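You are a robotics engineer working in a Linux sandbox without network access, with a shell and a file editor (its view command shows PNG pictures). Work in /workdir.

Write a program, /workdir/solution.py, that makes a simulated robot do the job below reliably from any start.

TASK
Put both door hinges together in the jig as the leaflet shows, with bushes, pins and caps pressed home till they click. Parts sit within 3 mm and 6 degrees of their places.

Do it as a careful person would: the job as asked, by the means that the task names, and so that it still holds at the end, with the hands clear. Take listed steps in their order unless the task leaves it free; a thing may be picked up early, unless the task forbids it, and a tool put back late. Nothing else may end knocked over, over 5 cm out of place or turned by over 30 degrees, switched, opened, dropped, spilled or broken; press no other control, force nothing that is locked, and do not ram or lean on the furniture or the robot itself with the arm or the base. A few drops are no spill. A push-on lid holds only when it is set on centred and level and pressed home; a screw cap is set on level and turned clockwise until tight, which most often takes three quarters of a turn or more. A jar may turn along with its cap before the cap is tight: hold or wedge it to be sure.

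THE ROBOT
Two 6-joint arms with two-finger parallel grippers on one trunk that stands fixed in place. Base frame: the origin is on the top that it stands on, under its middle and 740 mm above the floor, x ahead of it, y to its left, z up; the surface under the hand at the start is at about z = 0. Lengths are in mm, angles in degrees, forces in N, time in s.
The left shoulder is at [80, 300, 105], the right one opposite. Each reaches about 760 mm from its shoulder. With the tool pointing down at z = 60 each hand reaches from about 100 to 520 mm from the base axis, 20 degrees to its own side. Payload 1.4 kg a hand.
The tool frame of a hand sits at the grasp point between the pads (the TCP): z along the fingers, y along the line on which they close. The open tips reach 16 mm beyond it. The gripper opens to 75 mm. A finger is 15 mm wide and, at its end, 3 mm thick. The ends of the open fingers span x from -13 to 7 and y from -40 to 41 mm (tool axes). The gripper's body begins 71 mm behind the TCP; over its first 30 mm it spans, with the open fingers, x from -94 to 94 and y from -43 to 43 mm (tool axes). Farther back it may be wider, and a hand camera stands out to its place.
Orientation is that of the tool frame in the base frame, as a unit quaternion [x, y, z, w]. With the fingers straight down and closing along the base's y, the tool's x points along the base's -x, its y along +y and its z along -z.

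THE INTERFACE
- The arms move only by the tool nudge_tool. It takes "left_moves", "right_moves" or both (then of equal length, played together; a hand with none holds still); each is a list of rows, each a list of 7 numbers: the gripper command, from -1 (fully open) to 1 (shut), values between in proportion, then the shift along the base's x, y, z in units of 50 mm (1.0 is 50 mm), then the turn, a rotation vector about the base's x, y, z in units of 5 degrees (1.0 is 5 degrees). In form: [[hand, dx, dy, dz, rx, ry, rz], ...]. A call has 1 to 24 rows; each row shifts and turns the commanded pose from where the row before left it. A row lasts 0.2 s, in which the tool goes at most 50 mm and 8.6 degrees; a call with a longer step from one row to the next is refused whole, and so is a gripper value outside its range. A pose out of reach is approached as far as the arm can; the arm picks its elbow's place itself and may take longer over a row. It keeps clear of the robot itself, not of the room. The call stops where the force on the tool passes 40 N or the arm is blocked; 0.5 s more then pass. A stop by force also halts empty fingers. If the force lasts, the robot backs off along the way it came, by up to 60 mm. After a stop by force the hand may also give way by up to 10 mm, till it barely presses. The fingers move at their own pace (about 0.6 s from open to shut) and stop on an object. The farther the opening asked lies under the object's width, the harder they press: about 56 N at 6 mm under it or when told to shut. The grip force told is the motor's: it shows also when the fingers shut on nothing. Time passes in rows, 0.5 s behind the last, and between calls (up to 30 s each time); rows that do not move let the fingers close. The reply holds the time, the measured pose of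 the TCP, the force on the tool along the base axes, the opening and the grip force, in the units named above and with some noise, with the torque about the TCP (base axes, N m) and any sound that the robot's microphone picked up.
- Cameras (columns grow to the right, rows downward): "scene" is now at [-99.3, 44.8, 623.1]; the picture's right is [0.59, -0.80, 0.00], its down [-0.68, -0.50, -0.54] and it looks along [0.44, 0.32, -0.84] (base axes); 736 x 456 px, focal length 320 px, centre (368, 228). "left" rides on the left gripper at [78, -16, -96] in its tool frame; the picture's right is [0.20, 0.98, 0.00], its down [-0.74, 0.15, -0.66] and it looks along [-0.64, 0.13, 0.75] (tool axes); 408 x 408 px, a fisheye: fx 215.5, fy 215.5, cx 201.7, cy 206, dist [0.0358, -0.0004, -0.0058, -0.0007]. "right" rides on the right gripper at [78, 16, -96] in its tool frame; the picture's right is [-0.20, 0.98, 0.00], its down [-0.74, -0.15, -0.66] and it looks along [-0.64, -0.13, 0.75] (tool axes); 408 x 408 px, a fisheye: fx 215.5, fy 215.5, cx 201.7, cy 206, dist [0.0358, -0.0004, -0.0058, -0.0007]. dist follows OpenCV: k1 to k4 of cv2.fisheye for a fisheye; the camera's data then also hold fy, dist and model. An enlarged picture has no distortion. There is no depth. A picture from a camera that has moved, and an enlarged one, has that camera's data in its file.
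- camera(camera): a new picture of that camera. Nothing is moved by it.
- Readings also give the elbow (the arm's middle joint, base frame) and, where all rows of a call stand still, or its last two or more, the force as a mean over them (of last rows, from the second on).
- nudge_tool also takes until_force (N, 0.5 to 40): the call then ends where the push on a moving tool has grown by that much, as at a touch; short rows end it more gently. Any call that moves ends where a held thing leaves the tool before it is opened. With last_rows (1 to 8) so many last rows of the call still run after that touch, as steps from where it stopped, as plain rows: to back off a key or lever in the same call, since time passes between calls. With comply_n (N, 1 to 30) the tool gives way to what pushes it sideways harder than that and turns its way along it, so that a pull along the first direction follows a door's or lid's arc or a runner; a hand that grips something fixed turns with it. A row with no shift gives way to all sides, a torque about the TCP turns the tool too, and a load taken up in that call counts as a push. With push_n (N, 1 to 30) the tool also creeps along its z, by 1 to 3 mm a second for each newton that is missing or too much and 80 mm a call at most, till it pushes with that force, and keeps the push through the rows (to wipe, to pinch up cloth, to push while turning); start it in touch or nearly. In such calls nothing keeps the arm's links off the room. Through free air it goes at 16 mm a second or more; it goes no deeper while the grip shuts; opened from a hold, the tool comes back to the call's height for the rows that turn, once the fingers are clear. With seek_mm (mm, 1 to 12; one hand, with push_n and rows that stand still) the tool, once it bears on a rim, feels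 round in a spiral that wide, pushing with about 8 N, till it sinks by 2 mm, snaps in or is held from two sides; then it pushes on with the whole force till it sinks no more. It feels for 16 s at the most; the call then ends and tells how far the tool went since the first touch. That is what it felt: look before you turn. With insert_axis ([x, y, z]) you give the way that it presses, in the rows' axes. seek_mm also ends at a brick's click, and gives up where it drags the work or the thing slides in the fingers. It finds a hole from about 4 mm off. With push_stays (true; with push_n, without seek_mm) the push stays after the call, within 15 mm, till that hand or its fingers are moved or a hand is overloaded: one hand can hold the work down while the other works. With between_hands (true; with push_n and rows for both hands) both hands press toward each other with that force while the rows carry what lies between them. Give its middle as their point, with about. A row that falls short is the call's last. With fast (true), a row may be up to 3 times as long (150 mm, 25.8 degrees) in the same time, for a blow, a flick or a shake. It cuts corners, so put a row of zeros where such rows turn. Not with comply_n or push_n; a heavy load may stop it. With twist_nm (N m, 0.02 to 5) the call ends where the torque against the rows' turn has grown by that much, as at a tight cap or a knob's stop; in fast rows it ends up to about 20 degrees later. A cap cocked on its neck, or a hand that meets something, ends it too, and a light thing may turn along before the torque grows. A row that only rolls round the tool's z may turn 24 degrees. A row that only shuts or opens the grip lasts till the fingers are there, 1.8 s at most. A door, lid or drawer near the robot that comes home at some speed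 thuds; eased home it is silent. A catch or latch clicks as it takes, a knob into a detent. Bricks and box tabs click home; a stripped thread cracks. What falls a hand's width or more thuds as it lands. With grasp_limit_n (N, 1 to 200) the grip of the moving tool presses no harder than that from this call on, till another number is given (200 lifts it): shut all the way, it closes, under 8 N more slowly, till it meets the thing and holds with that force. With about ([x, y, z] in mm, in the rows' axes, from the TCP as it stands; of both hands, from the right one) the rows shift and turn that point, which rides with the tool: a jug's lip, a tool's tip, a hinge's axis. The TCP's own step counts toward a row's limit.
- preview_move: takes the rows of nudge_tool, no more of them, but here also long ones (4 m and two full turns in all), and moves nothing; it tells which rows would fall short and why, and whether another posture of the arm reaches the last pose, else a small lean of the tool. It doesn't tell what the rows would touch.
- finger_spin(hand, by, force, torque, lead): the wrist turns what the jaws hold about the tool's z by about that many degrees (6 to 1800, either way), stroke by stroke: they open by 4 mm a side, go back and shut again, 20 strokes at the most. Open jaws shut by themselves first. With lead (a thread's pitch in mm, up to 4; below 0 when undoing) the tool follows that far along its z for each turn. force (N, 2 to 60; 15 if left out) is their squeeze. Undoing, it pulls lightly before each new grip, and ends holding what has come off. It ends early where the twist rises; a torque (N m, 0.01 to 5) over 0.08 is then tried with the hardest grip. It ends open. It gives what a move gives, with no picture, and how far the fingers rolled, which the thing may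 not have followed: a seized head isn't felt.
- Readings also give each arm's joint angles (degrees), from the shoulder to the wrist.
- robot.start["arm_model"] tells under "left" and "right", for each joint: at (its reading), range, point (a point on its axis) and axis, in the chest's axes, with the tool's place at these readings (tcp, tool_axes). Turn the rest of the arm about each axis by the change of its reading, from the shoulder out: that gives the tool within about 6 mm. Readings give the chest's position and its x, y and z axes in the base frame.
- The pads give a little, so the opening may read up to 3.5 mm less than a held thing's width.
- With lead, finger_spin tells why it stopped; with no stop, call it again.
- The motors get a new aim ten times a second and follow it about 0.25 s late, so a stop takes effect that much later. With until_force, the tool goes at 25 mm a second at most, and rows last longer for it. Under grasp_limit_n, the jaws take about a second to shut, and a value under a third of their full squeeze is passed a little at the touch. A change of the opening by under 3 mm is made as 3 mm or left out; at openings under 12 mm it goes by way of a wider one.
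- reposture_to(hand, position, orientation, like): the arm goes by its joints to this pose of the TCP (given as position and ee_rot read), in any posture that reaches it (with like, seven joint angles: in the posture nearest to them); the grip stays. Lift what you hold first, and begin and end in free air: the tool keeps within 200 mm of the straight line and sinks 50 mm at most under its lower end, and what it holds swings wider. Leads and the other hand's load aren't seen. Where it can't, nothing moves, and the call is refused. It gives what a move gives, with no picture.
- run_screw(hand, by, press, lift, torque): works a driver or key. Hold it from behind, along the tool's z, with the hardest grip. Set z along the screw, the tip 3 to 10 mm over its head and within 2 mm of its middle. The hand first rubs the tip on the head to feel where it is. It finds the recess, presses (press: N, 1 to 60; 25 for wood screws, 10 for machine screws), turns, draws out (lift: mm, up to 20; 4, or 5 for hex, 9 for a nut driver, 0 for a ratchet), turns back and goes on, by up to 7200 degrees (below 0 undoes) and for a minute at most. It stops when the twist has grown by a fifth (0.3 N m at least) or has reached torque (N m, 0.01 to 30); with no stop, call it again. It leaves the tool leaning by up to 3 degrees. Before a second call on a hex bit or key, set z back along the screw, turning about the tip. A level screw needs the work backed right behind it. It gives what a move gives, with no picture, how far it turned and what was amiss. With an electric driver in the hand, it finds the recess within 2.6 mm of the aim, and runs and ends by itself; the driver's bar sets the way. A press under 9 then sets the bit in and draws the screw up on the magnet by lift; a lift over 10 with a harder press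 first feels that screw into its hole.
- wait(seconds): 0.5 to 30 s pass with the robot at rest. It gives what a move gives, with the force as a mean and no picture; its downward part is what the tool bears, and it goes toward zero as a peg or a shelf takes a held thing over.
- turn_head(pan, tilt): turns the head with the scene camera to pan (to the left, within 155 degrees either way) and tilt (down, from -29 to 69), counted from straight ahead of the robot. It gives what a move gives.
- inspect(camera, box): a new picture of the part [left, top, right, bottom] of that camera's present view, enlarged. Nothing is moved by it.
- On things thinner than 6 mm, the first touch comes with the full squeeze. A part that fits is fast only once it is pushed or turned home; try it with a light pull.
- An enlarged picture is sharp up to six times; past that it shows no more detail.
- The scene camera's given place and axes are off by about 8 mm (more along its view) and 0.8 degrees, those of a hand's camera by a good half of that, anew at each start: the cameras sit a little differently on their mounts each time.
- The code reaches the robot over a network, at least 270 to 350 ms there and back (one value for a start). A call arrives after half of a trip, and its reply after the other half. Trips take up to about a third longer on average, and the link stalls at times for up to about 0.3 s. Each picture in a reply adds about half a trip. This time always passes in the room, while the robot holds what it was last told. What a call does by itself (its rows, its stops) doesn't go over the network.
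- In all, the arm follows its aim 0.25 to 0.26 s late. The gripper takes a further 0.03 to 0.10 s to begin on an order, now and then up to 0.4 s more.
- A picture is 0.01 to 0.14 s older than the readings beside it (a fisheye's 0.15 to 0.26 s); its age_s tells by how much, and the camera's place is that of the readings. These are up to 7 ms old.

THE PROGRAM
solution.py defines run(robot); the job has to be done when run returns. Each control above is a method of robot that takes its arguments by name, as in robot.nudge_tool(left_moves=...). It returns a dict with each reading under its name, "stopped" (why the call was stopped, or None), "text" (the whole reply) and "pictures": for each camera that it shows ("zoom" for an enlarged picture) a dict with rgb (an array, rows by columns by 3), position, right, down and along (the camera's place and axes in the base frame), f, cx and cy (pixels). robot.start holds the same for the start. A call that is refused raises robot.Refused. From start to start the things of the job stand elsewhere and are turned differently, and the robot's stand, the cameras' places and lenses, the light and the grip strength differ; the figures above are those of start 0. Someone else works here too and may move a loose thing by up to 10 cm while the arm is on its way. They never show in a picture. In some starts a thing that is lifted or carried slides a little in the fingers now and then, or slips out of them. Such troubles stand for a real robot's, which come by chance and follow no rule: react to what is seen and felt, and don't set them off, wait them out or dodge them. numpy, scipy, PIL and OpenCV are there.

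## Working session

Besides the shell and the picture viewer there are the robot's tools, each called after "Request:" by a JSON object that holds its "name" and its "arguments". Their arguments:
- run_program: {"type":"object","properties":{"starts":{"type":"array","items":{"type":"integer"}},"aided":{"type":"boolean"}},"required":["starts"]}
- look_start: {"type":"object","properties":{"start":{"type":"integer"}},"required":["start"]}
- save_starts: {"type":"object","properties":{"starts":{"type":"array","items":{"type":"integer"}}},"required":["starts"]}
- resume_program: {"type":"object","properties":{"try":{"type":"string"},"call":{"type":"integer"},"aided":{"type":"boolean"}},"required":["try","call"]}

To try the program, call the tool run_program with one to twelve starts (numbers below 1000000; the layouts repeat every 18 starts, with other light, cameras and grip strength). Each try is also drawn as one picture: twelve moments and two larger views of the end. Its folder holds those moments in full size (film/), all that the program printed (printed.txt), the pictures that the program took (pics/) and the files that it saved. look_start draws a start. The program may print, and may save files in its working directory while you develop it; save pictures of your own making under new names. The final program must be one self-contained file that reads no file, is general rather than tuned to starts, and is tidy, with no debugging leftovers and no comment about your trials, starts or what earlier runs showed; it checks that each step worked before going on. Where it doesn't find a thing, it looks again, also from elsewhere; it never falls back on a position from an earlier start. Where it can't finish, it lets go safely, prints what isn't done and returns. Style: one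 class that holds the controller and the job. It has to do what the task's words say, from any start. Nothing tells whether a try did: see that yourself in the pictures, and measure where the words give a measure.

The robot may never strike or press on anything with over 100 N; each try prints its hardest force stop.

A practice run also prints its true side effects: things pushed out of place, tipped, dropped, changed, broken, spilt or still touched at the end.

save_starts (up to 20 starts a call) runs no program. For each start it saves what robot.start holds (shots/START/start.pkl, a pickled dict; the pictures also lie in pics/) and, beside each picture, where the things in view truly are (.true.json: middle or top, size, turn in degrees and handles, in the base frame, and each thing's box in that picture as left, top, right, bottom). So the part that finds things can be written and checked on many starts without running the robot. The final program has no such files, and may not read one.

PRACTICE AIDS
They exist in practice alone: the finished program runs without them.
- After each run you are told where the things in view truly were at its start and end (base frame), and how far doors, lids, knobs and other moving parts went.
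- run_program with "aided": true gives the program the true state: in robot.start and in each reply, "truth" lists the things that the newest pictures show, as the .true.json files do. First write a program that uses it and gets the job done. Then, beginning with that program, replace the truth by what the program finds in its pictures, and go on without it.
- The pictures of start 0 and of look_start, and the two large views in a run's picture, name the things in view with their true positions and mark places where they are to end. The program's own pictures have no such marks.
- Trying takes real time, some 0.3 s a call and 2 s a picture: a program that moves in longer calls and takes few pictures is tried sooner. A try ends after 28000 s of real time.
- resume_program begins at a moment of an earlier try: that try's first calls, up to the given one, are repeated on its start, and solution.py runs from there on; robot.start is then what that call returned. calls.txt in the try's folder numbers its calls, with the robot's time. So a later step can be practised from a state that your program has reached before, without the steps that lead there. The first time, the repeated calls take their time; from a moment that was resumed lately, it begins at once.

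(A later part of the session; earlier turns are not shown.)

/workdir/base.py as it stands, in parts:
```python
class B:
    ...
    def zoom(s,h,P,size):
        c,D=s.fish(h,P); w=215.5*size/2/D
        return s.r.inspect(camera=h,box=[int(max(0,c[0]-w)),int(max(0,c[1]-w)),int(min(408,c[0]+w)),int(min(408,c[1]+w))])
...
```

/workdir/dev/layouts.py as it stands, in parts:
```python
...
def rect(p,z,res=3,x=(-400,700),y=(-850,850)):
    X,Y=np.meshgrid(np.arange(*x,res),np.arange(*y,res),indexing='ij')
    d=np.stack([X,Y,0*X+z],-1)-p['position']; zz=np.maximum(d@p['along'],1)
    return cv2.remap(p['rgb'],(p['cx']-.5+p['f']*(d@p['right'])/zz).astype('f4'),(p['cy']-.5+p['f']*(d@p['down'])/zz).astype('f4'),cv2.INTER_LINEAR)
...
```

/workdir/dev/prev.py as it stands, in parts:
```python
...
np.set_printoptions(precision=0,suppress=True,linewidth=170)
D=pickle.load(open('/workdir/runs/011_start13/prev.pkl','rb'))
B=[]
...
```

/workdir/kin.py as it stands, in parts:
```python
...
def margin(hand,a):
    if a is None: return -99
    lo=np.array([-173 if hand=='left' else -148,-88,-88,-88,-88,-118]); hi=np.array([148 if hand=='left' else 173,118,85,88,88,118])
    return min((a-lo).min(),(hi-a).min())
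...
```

```bash
cd /workdir; mkdir -p src; cat > src/10_maths.py <<'E'
# ------------------------------------------------------------------ geometry
X, Y, Z = np.eye(3)


def rot(v):
    """Rotation matrix of a rotation vector in degrees."""
    return cv2.Rodrigues(np.radians(np.asarray(v, float)))[0]


def rotvec(R):
    return np.degrees(Rotation.from_matrix(R[:3, :3]).as_rotvec())


def frame(p=(0, 0, 0), R=None):
    T = np.eye(4)
    T[:3, 3] = p
    if R is not None:
        T[:3, :3] = R
    return T


def flat(x, y, z=0.0, yaw=0.0):
    return frame((x, y, z), rot(Z * yaw))


def inv(T):
    return frame(-T[:3, :3].T @ T[:3, 3], T[:3, :3].T)


def apply(T, P):
    return np.asarray(P, float) @ T[:3, :3].T + T[:3, 3]


def shifted(T, d):
    return frame(T[:3, 3] + d, T[:3, :3])


def yaw_of(T):
    return np.degrees(np.arctan2(T[1, 0] - T[0, 1], T[0, 0] + T[1, 1]))


def tilt_of(T):
    return np.degrees(np.arccos(np.clip(T[2, 2], -1, 1)))


def twist(T):
    """A small displacement as six numbers: shift in mm, turn in degrees."""
    return np.r_[T[:3, 3], rotvec(T)]


def screw(d):
    return frame(d[:3], rot(d[3:]))


def norm(v, axis=-1):
    return np.linalg.norm(v, axis=axis)


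def unit(v):
    v = np.asarray(v, float)
    return v / (norm(v)[..., None] + 1e-12)
E
cat > src/20_shapes.py <<'E'
# -------------------------------------------------------------------- shapes
def solid(points, look, radius=0.0, spacing=2.5):
    """A convex piece: its bounding planes and points along its edges."""
    points = np.asarray(points, float)
    hull = ConvexHull(points)
    normals = hull.equations[:, :3]
    rows = []
    for i, (corners, others) in enumerate(zip(hull.simplices, hull.neighbors)):
        for k, j in enumerate(others):
            if j < i or normals[i] @ normals[j] > 0.99999:
                continue
            a, b = points[np.delete(corners, k)]
            length = norm(b - a)
            count = max(1, int(length / spacing))
            rows += [np.r_[a + (b - a) * (n + 0.5) / count, (b - a) / length, normals[i], normals[j], radius]
                     for n in range(count)]
    planes = np.unique(hull.equations.round(6), axis=0)
    return SimpleNamespace(planes=planes, edges=np.array(rows), look=look, points=points)


def slab(outline, z0, z1, look, radius=0.0, spacing=2.5):
    return solid([(x, y, z) for x, y in outline for z in (z0, z1)], look, radius, spacing)


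def block(xs, ys, zs, look, radius=0.0, spacing=2.5):
    return slab([(x, y) for x in xs for y in ys], *zs, look, radius, spacing)


def turned(profile, look, radius=0.0, at=(0, 0), spacing=1.5):
    """A convex body of revolution about z, from its (r, z) profile."""
    a = np.arange(36) * np.pi / 18
    return solid([(at[0] + 1.002 * r * np.cos(t), at[1] + 1.002 * r * np.sin(t), z) for r, z in profile for t in a],
                 look, radius, spacing)


def rim(centre, r, normal, look):
    """The rim of a hole in a face with the given outward normal."""
    u = unit(np.cross(normal, [0.6, 0.8, 0.0] if normal[2] else Z))
    v = np.cross(normal, u)
    a = np.linspace(0, 2 * np.pi, int(4 * r), endpoint=False)
    rows = [np.r_[np.add(centre, r * (np.cos(t) * u + np.sin(t) * v)), np.cos(t) * v - np.sin(t) * u, normal, normal, -1]
            for t in a]
    return SimpleNamespace(planes=None, edges=np.array(rows), look=look, points=np.array([centre], float))


def shape(pieces):
    """Join pieces that touch; edges that lie flush with or inside another piece drop out."""
    solids = [p for p in pieces if p.planes is not None]
    rows = np.vstack([p.edges for p in pieces])
    looks = np.concatenate([[p.look] * len(p.edges) for p in pieces])
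    P, T, A, B, radius = rows[:, :3], rows[:, 3:6], rows[:, 6:9], rows[:, 9:12], rows[:, 12]
    owner = np.concatenate([[n] * len(p.edges) for n, p in enumerate(pieces)])
    filled = np.zeros((3, len(P)), bool)
    for n, piece in enumerate(pieces):
        if piece.planes is not None:
            for k, (a, b) in enumerate(((1, -1), (-1, 1), (1, 1))):
                Q = P + 0.3 * unit(a * A + b * B)
                filled[k] |= (owner != n) & ((Q @ piece.planes[:, :3].T + piece.planes[:, 3]).max(1) < -0.01)
    hole = radius < 0
    sharp = (A * B).sum(1) < 0.85
    count = filled.sum(0)
    keep = hole | (count == 0) | (sharp & (count == 2) & filled[2])
    radius = np.where(hole | (count > 0), 0, radius)
    points = np.vstack([p.points for p in pieces])
    return SimpleNamespace(solids=solids, P=P[keep], T=T[keep], A=A[keep], B=B[keep], radius=radius[keep],
                           hole=hole[keep], sharp=(sharp | hole)[keep], inner=(count > 0)[keep] & ~hole[keep],
                           look=looks[keep], low=points.min(0), high=points.max(0))


def crossed(solids, P, D, margin):
    """Which of the segments from P to P + D pass through one of the solids, grown by the margin."""
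    hit = np.zeros(len(P), bool)
    for piece in solids:
        a = P @ piece.planes[:, :3].T + (piece.planes[:, 3] - margin)
        b = D @ piece.planes[:, :3].T
        t = -a / np.where(np.abs(b) < 1e-9, 1e-9, b)
        hit |= np.where(b < -1e-9, t, 0).max(1).clip(0) < np.where(b < -1e-9, 1, t).min(1).clip(None, 1)
    return hit
E
cat > src/30_vision.py <<'E'
# -------------------------------------------------------------------- vision
def ramp(v, low, high):
    return np.clip((v - low) / (high - low), 0, 1)


def likeness(rgb, look):
    """How much each pixel looks like the material, from 0 to 1."""
    r, g, b = np.moveaxis(np.asarray(rgb, np.float32), -1, 0)
    top = np.maximum(np.maximum(r, g), b) + 6
    if look in ("yellow", "brass"):
        low = 0.25 if look == "yellow" else 0.12
        return ramp((np.minimum(r, 1.25 * g) - b) / top, low, 2 * low) * ramp((r - g) / top, -0.25, -0.1)
    if look == "blue":
        return ramp((b - r) / top, 0.2, 0.4) * ramp((b - g) / top, 0.05, 0.15)
    if look == "red":
        return ramp((r - np.maximum(g, b)) / top, 0.2, 0.4)
    if look == "bench":
        return ramp((g - r) / top, 0.1, 0.22) * ramp((g - b) / top, -0.02, 0.04)
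    if look == "dark":
        return (1 - ramp(top, 130, 190)) * (1 - ramp(top - np.minimum(np.minimum(r, g), b), 24, 40))
    return np.ones_like(r)


COLOURED = ("yellow", "brass", "blue", "red")


def view_of(picture):
    """A picture ready for measuring; its pose is the camera's, as the robot reads it."""
    u, _, v = np.linalg.svd(np.array([picture["right"], picture["down"], picture["along"]], float).T)
    rgb = cv2.GaussianBlur(np.asarray(picture["rgb"], np.float32), (0, 0), 0.8)
    return SimpleNamespace(rgb=rgb, tone=16 * np.sqrt(rgb), f=float(picture["f"]), pose=frame(picture["position"], u @ v),
                           centre=np.array([picture["cx"], picture["cy"]], float) - 0.5, maps={})


def project(view, P):
    return view.centre + view.f * P[..., :2] / np.maximum(P[..., 2:], 1.0)


def outline(view, model, pose, others=()):
    """The model's edge points that the camera sees, with the picture's normals there.

    pose is the model's frame in the camera's; others are (model, pose) pairs that may hide it."""
    eye = inv(pose)[:3, 3]
    ray = unit(eye - model.P)
    a, b = (ray * model.A).sum(1), (ray * model.B).sum(1)
    border = (a * b < 0) & ~model.inner
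    uv = project(view, apply(pose, model.P))
    keep = (border | (model.sharp & (np.maximum(a, b) > 0.08))) & (apply(pose, model.P)[:, 2] > 20)
    keep &= (uv > 3).all(1) & (uv < np.array(view.rgb.shape[1::-1]) - 4).all(1)
    i = np.flatnonzero(keep)
    i = i[~crossed(model.solids, model.P[i], eye - model.P[i], -0.15)]
    for other, at in others:
        to_other = inv(at) @ pose
        P = apply(to_other, model.P[i])
        i = i[~crossed(other.solids, P, inv(at)[:3, 3] - P, 0.8)]
    P, T, A, B, ray, border = model.P[i], model.T[i], model.A[i], model.B[i], ray[i], border[i]
    out = unit(np.cross(T, ray))
    out *= np.where((out * (A + B)).sum(1) < 0, -1, 1)[:, None]
    bulge = np.where(border[:, None], out, unit(A + B))
    P = P + model.radius[i, None] * (bulge - (A + B) / (1 + (A * B).sum(1))[:, None])
    uv = project(view, apply(pose, P))
    along = unit(project(view, apply(pose, P + 0.1 * T)) - uv)
    normal = along[:, ::-1] * [1, -1]
    normal *= np.sign(((project(view, apply(pose, P + 0.1 * out)) - uv) * normal).sum(1) + 1e-12)[:, None]
    look = model.look[i]
    alone = np.zeros(len(i), bool)
    for name in set(look) & set(COLOURED):
        k = np.flatnonzero((look == name) & ~model.hole[i])
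        Q = model.P[i[k]] + 0.6 * out[k]
        alone[k] = ~crossed([s for s in model.solids if s.look == name], Q + 60 * ray[k], -260 * ray[k], 0)
    weight = np.where(alone, 1.0, np.where(border, 0.8, np.where(model.inner[i], 0.35, 0.55)))
    return SimpleNamespace(P=P, uv=uv, normal=normal, look=look, alone=alone, hole=model.hole[i], weight=weight)


def edge_peaks(view, line, reach, count=3):
    """For each outline point, the strongest steps of colour along its normal: offsets in pixels and strengths."""
    steps = np.arange(-reach - 3, reach + 3.1, 0.5)
    at = line.uv[:, None] + steps[:, None] * line.normal[:, None]
    tone = 0
    for k in (-1.5, 0, 1.5):
        q = (at + k * line.normal[:, None, ::-1] * [1, -1]).astype(np.float32)
        tone = tone + cv2.remap(view.tone, q[..., 0], q[..., 1], cv2.INTER_LINEAR, borderMode=cv2.BORDER_REPLICATE) / 3
    slope = norm(tone[:, 2:] - tone[:, :-2])
    left, mid, right = slope[:, 3:-5], slope[:, 4:-4], slope[:, 5:-3]
    strength = np.where((mid >= left) & (mid > right), mid.clip(1.0) - 1.0, 0)
    strength = strength / (strength + 8)
    for name in set(line.look):
        k = (line.look == name) & ~line.hole
        like = likeness((tone[k] / 16) ** 2, name)
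        inside, outside = like[:, :-10], like[:, 10:]
        if name in COLOURED:
            inside = inside * np.where(line.alone[k, None], (inside - outside).clip(0) ** 0.5, outside)
        strength[k] *= 0.03 + 0.97 * inside
    offset = steps[5:-5] + 0.25 * (left - right) / np.minimum(left - 2 * mid + right, -1e-6) * (strength > 0)
    best = np.argsort(-strength, axis=1)[:, :count]
    return np.take_along_axis(offset, best, 1), np.take_along_axis(strength, best, 1)


def refine(view, model, pose, prior, sigma, others=(), reaches=(8, 4, 2)):
    """Pull the model onto the picture's edges. sigma says how far it may lie from the prior, in its own axes.

    Returns the pose, the share of the outline found, and the information that the picture gave."""
    inverse = np.diag(1 / np.asarray(sigma, float) ** 2) if np.ndim(sigma) == 1 else np.linalg.inv(sigma)
    found, support, information = 0.0, 0.0, np.zeros((6, 6))
    for reach in reaches:
        line = outline(view, model, pose, others)
        if len(line.P) < 8:
            return SimpleNamespace(pose=pose, found=0.0, support=0.0, information=np.zeros((6, 6)), count=0)
        offset, strength = edge_peaks(view, line, reach)
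        trust = line.weight * min(1.0, 60 / len(line.P)) ** 0.5
        for spread in np.linspace(0.7, 0.3, 4) * reach:
            C = apply(pose, line.P)
            miss = offset - ((project(view, C) - line.uv) * line.normal).sum(1)[:, None]
            vote = strength * np.exp(-0.5 * (miss / spread) ** 2)
            error = (vote * miss).sum(1) / (vote.sum(1) + 1e-9)
            w = trust * vote.max(1) / max(0.35, 0.3 * spread) ** 2
            g = np.c_[line.normal, -(line.normal * C[:, :2]).sum(1) / C[:, 2]] * (view.f / C[:, 2:]) @ pose[:3, :3]
            J = np.c_[g, np.radians(np.cross(line.P, g))]
            information = (J.T * w) @ J
            pull = inverse @ twist(inv(prior) @ pose)
            pose = pose @ screw(np.linalg.solve(information + inverse, J.T @ (w * error) - pull))
        hit = (np.minimum(strength / 0.3, 1) * np.exp(-0.5 * (miss / 0.8) ** 2)).max(1)
        found = (hit @ line.weight) / line.weight.sum()
        support = (hit * strength.max(1) ** 0.5) @ line.weight
    return SimpleNamespace(pose=pose, found=found, support=support, information=information, count=len(line.P))


def edge_maps(view, look):
    """Half-size maps of edge strength for eight directions."""
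    if look not in view.maps:
        image = 120 * likeness(view.rgb, look)[..., None] if look in COLOURED else view.tone
        image = cv2.resize(image, None, fx=0.5, fy=0.5, interpolation=cv2.INTER_AREA)
        gx, gy = (np.atleast_3d(cv2.Sobel(image, -1, *d)) / 8 for d in ((1, 0), (0, 1)))
        size = [norm(gx * np.cos(a) + gy * np.sin(a)) for a in np.arange(8) * np.pi / 8]
        maps = [(size[k] - size[k - 4]) / (size[k] + 5) for k in range(8)]
        view.maps[look] = [cv2.GaussianBlur(np.maximum(m, 0.4 * m).astype(np.float32), (0, 0), 1.3) for m in maps]
    return view.maps[look]


def slide(view, model, pose, reach, others=()):
    """Shift the model across the picture, by up to reach mm, to where its outline fits best."""
    line = outline(view, model, pose, others)
    if len(line.P) < 8:
        return 0.0, pose
    depth = apply(pose, line.P)[:, 2].mean()
    n = int(np.clip(reach * view.f / depth / 2, 2, 110))
    look = max(set(line.look), key=lambda name: (name in COLOURED, (line.look == name).sum()))
    use = np.flatnonzero(line.alone & (line.look == look) if look in COLOURED else line.weight > 0.4)
    use = use[::len(use) // 200 + 1]
    maps = [np.pad(m, n + 2) for m in edge_maps(view, look)]
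    turn = np.round(np.arctan2(line.normal[:, 1], line.normal[:, 0]) * 8 / np.pi).astype(int) % 8
    total = np.zeros((2 * n + 1, 2 * n + 1), np.float32)
    for (u, v), k in zip(np.round(line.uv[use] / 2 - 0.25).astype(int) + 2, turn[use]):
        total += maps[k][v:v + 2 * n + 1, u:u + 2 * n + 1]
    grid = np.arange(-n, n + 1) / n
    total *= 1 - 0.15 * (grid[:, None] ** 2 + grid ** 2)
    v, u = np.unravel_index(total.argmax(), total.shape)
    return total[v, u] / max(len(use), 1), shifted(pose, np.array([u - n, v - n, 0]) * 2 * depth / view.f)


def locate(view, model, prior, sigma, others=(), tries=8, keep=3):
    """Find the model near the prior: slide it from a number of guesses, then refine the best of them."""
    spread = np.diag(np.asarray(sigma, float) ** 2) if np.ndim(sigma) == 1 else sigma
    reach = 2.5 * np.sqrt(np.diag(spread)[:3].max())
    rng = np.random.default_rng(0)
    middle = (model.low + model.high) / 2
    guesses = []
    for k in range(tries):
        pose = prior @ screw((k > 0) * rng.multivariate_normal(np.zeros(6), spread))
        was, now = apply(prior, middle), apply(pose, middle)
        guesses.append(slide(view, model, shifted(pose, was * now[2] / was[2] - now), reach, others))
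    guesses.sort(key=lambda guess: -guess[0])
    fits = [refine(view, model, pose, prior, spread, others) for pose in [prior] + [g[1] for g in guesses[:keep]]]
    inverse = np.linalg.inv(spread)

    def merit(fit):
        d = twist(inv(prior) @ fit.pose)
        return fit.support * np.exp(-0.006 * d @ inverse @ d)

    best = max(fits, key=merit)
    return refine(view, model, best.pose, prior, spread, others, reaches=(3, 2))
E
cat > src/00_head.py <<'E'
"""Assemble two door hinges in their jig."""
from types import SimpleNamespace

import cv2
import numpy as np
from scipy.optimize import least_squares
from scipy.spatial import ConvexHull
from scipy.spatial.transform import Rotation

E
cat > dev/lib.py <<'E'
import glob,json,sys,pickle,time
for _f in sorted(glob.glob('/workdir/src/[0-3]*.py')): exec(compile(open(_f).read(),_f,'exec'))
np.set_printoptions(precision=2,suppress=True,linewidth=170)
def load(path):
    path=path[:-4] if path.endswith('.png') else path
    d=json.load(open(path+'.json')); d['rgb']=cv2.imread(path+'.png')[:,:,::-1].copy()
    return view_of(d)
def zooms(run): return sorted(glob.glob(f'/workdir/runs/{run}_*/pics/*zoom.png'))
def overlay(view,items,sc=1,gamma=.7):
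    im=cv2.resize((255*(view.rgb[:,:,::-1]/255.)**gamma).astype(np.uint8),None,fx=sc,fy=sc,interpolation=cv2.INTER_CUBIC)
    for k,(m,T) in enumerate(items):
        l=outline(view,m,T,[x for j,x in enumerate(items) if j!=k])
        for (u,v),a in zip((l.uv+.5)*sc-.5,l.alone):
            cv2.circle(im,(int(u*16),int(v*16)),10,[(255,0,255) if a else (0,0,255),(255,255,0),(0,255,0),(0,255,255),(255,128,0)][k%5],-1,cv2.LINE_AA,4)
    return im
def sheet(ims,out,cols=4):
    H=max(i.shape[0] for i in ims);W=max(i.shape[1] for i in ims)
    M=np.zeros(((len(ims)+cols-1)//cols*H,cols*W,3),np.uint8)
    for k,i in enumerate(ims): M[k//cols*H:k//cols*H+i.shape[0],k%cols*W:k%cols*W+i.shape[1]]=i
    cv2.imwrite('/workdir/'+out,M)
def shapefit(views,make,par,free,poses,rounds=(4,3,3,2,2),others=None,sig=(30,30,30,10,10,10),priors=None,shared=False):
    """joint fit of shape numbers and poses; model derivative by nearest outline point"""
    from scipy.spatial import cKDTree
    par=dict(par); poses=list(poses); others=others or [()]*len(views); priors=priors or list(poses)
    for reach in rounds:
        m=make(par); ms=[make({**par,k:par[k]+.05}) for k in free]; nf=len(free); Js=[];rs=[]
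        for n,(v,o) in enumerate(zip(views,others)):
            poses[n]=refine(v,m,poses[n],priors[n],sig,o,(reach,)).pose if not shared else poses[n]
            T=poses[n]; l=outline(v,m,T,o); off,st=edge_peaks(v,l,reach); vote=st*np.exp(-.5*(off/(.45*reach))**2)
            e=(vote*off).sum(1)/(vote.sum(1)+1e-9); w=np.sqrt(vote.max(1)*l.weight)
            J=np.zeros((len(e),nf+6*len(views)))
            for j,mm in enumerate(ms):
                l2=outline(v,mm,T,o); d,i=cKDTree(np.c_[l2.P,l2.normal*3]).query(np.c_[l.P,l.normal*3])
                J[:,j]=np.where(d<.4,((l2.uv[i]-l.uv)*l.normal).sum(1)/.05,0)
            C=apply(T,l.P); g=np.c_[l.normal,-(l.normal*C[:,:2]).sum(1)/C[:,2]]*(v.f/C[:,2:])@T[:3,:3]
            k=0 if shared else n
            J[:,nf+6*k:nf+6*k+6]=np.c_[g,np.radians(np.cross(l.P,g))]
            Js.append(J*w[:,None]);rs.append(e*w)
        J=np.vstack(Js);r=np.concatenate(rs);A=J.T@J+np.diag(np.r_[np.full(nf,1.),np.tile(1/np.array(sig,float)**2*.1,len(views))]);d=np.linalg.solve(A,J.T@r)
        for j,k in enumerate(free): par[k]+=float(np.clip(d[j],-.8,.8))
        poses=[T@screw(d[nf+6*(0 if shared else n):][:6]) for n,T in enumerate(poses)]
    sd=np.sqrt(np.diag(np.linalg.inv(A)))*.4
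    print('rms %.2f'%r.std(),' '.join('%s=%.2f~%.2f'%(k,par[k],sd[j]) for j,k in enumerate(free)))
    return par,poses
E
cat > dev/m_jig.py <<'E'
from lib import *
def make(q):
    S=[block((-125,125),(q['px'],q['py']),(0,10),'steel',1.0,8)]
    for c in (-60,60):
        S+=[block((c-q['P'],c+q['P']),(q['p0'],q['p1']),(10,q['pz']),'yellow',.1),block((c-q['W'],c+q['W']),(q['b0'],q['b1']),(q['pz'],q['bz']),'yellow',q['rw'])]
        for s in (-1,1):
            S+=[block((c+s*q['g'],c+s*q['W']),(q['f0'],q['f1']),(q['pz'],q['bz']),'yellow',q['rw']),block((c+s*q['r0'],c+s*q['r1']),(q['ry'],q['p0']),(10,q['rz']),'yellow',q['rr'])]
    return shape(S)
par=dict(px=-88,py=90,W=38,P=38,p0=30,p1=77,pz=15.5,b0=69,b1=77,bz=36,g=8.8,f0=52.5,f1=60.5,r0=15.8,r1=23,ry=-54,rz=16,rw=1.2,rr=1.)
fs=zooms('007')[24:32]+zooms('009')[:8]+zooms('005')[:3]; V=[load(f) for f in fs]
W=flat(169.7,-39.5,0,-90); t=time.time(); m=make(par); print(time.time()-t,len(m.P))
F=[]
for v in V:
    t=time.time(); f=locate(v,m,inv(v.pose)@W,(8,8,8,2.5,2.5,2.5)); F.append(f); print('%.2f %.2f'%(f.found,time.time()-t),twist(inv(W)@v.pose@f.pose))
free=[k for k in par if k not in('p0',)]
par,P=shapefit(V,make,par,free,[f.pose for f in F],rounds=(4,4,3,3,2,2,2))
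m=make(par)
sheet([overlay(V[i],[(m,P[i])],1.3) for i in (0,2,4,8,9,10)],'view/a.png',3)
for v,T in zip(V,P): print('%.2f'%refine(v,m,T,T,(9,)*6,reaches=(2,)).found,twist(inv(W)@v.pose@T))
E
cd dev; python3 m_jig.py
```

```text
0.04054737091064453 1700
0.54 0.17 [ 3.53  8.1   6.12 -1.79  2.33  2.01]
0.57 0.26 [ 3.91  6.67  6.26 -1.72  1.11  1.91]
0.57 0.15 [14.67  9.62  5.28 -4.09 -1.26  0.74]
0.63 0.26 [13.98  7.93  7.92 -2.61  0.83  1.67]
0.69 0.15 [-1.56  1.1   5.95 -1.07  2.32  1.94]
0.73 0.26 [-2.05  0.72  5.15 -1.59  2.02  2.04]
0.61 0.18 [-0.66 -6.    6.3  -1.89  2.16  1.81]
0.66 0.26 [-0.78 -6.4   5.97 -2.16  1.58  1.78]
0.44 0.17 [10.71  5.19  8.56 -0.05  0.67  1.55]
0.43 0.22 [ 4.8   9.32  8.87 -1.55  1.14  3.37]
0.51 0.25 [-4.16  7.02  9.77 -0.3   1.84  2.03]
0.58 0.19 [-2.66  0.63  8.8  -0.52  2.39  1.94]
0.55 0.16 [-0.56 -5.02  6.99 -1.18  1.86  1.71]
0.53 0.14 [14.97  8.59  7.11 -4.19 -0.64  1.1 ]
0.52 0.17 [19.71  3.12  4.33 -3.84 -0.79  0.86]
0.59 0.16 [10.66  6.8   6.87  0.24 -0.8   1.78]
0.60 0.29 [ 0.41 -1.78  2.   -1.12 -0.12  0.11]
0.51 0.22 [ 0.52 -2.83  4.88 -1.16 -0.97 -0.02]
0.55 0.21 [ 0.35 -1.81  3.05 -0.11  0.28  0.21]
rms 0.27 px=-88.15~0.05 py=89.36~0.03 W=37.28~0.01 P=37.93~0.01 p1=76.68~0.02 pz=14.69~0.01 b0=68.27~0.02 b1=76.24~0.02 bz=32.78~0.02 g=9.09~0.02 f0=52.06~0.01 f1=59.97~0.02 r0=15.79~0.01 r1=22.69~0.01 ry=-54.15~0.04 rz=14.77~0.02 rw=0.04~0.04 rr=0.54~0.03
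0.72 [ 4.96  7.41  8.06 -1.37  0.6   1.86]
0.68 [ 4.45  7.41  8.17 -1.24  0.9   1.9 ]
0.77 [14.25  8.23  9.2  -1.28  0.71  1.69]
0.79 [14.05  8.47  9.24 -1.17  0.68  1.54]
0.82 [ 0.06  1.41  8.39 -1.57  1.    2.03]
0.79 [-0.35  1.43  8.02 -1.47  1.19  2.04]
0.64 [ 0.3  -4.93  8.2  -1.34  0.9   1.89]
0.67 [-0.34 -5.5   7.53 -1.59  1.32  1.82]
0.68 [11.86  5.89 10.1  -0.2  -0.67  1.62]
0.63 [ 8.26  7.37 11.46 -0.    0.18  1.75]
0.71 [ 3.06  6.78 13.16 -0.13  1.23  1.77]
0.70 [-0.01  1.53 11.08 -0.62  1.21  2.  ]
0.69 [ 0.26 -4.2   8.82 -1.23  1.09  1.81]
0.80 [14.72  7.38  9.26 -1.51  0.05  1.66]
0.77 [17.63  1.37  9.77 -1.98  0.57  1.59]
0.72 [10.96  4.86  8.26 -0.78 -0.83  1.93]
0.80 [ 0.04 -2.32  5.23 -0.39  0.7   0.1 ]
0.74 [ 0.07 -2.66  5.81 -0.49  0.6   0.05]
0.81 [ 0.12 -2.38  5.35 -0.4   0.89  0.19]
```

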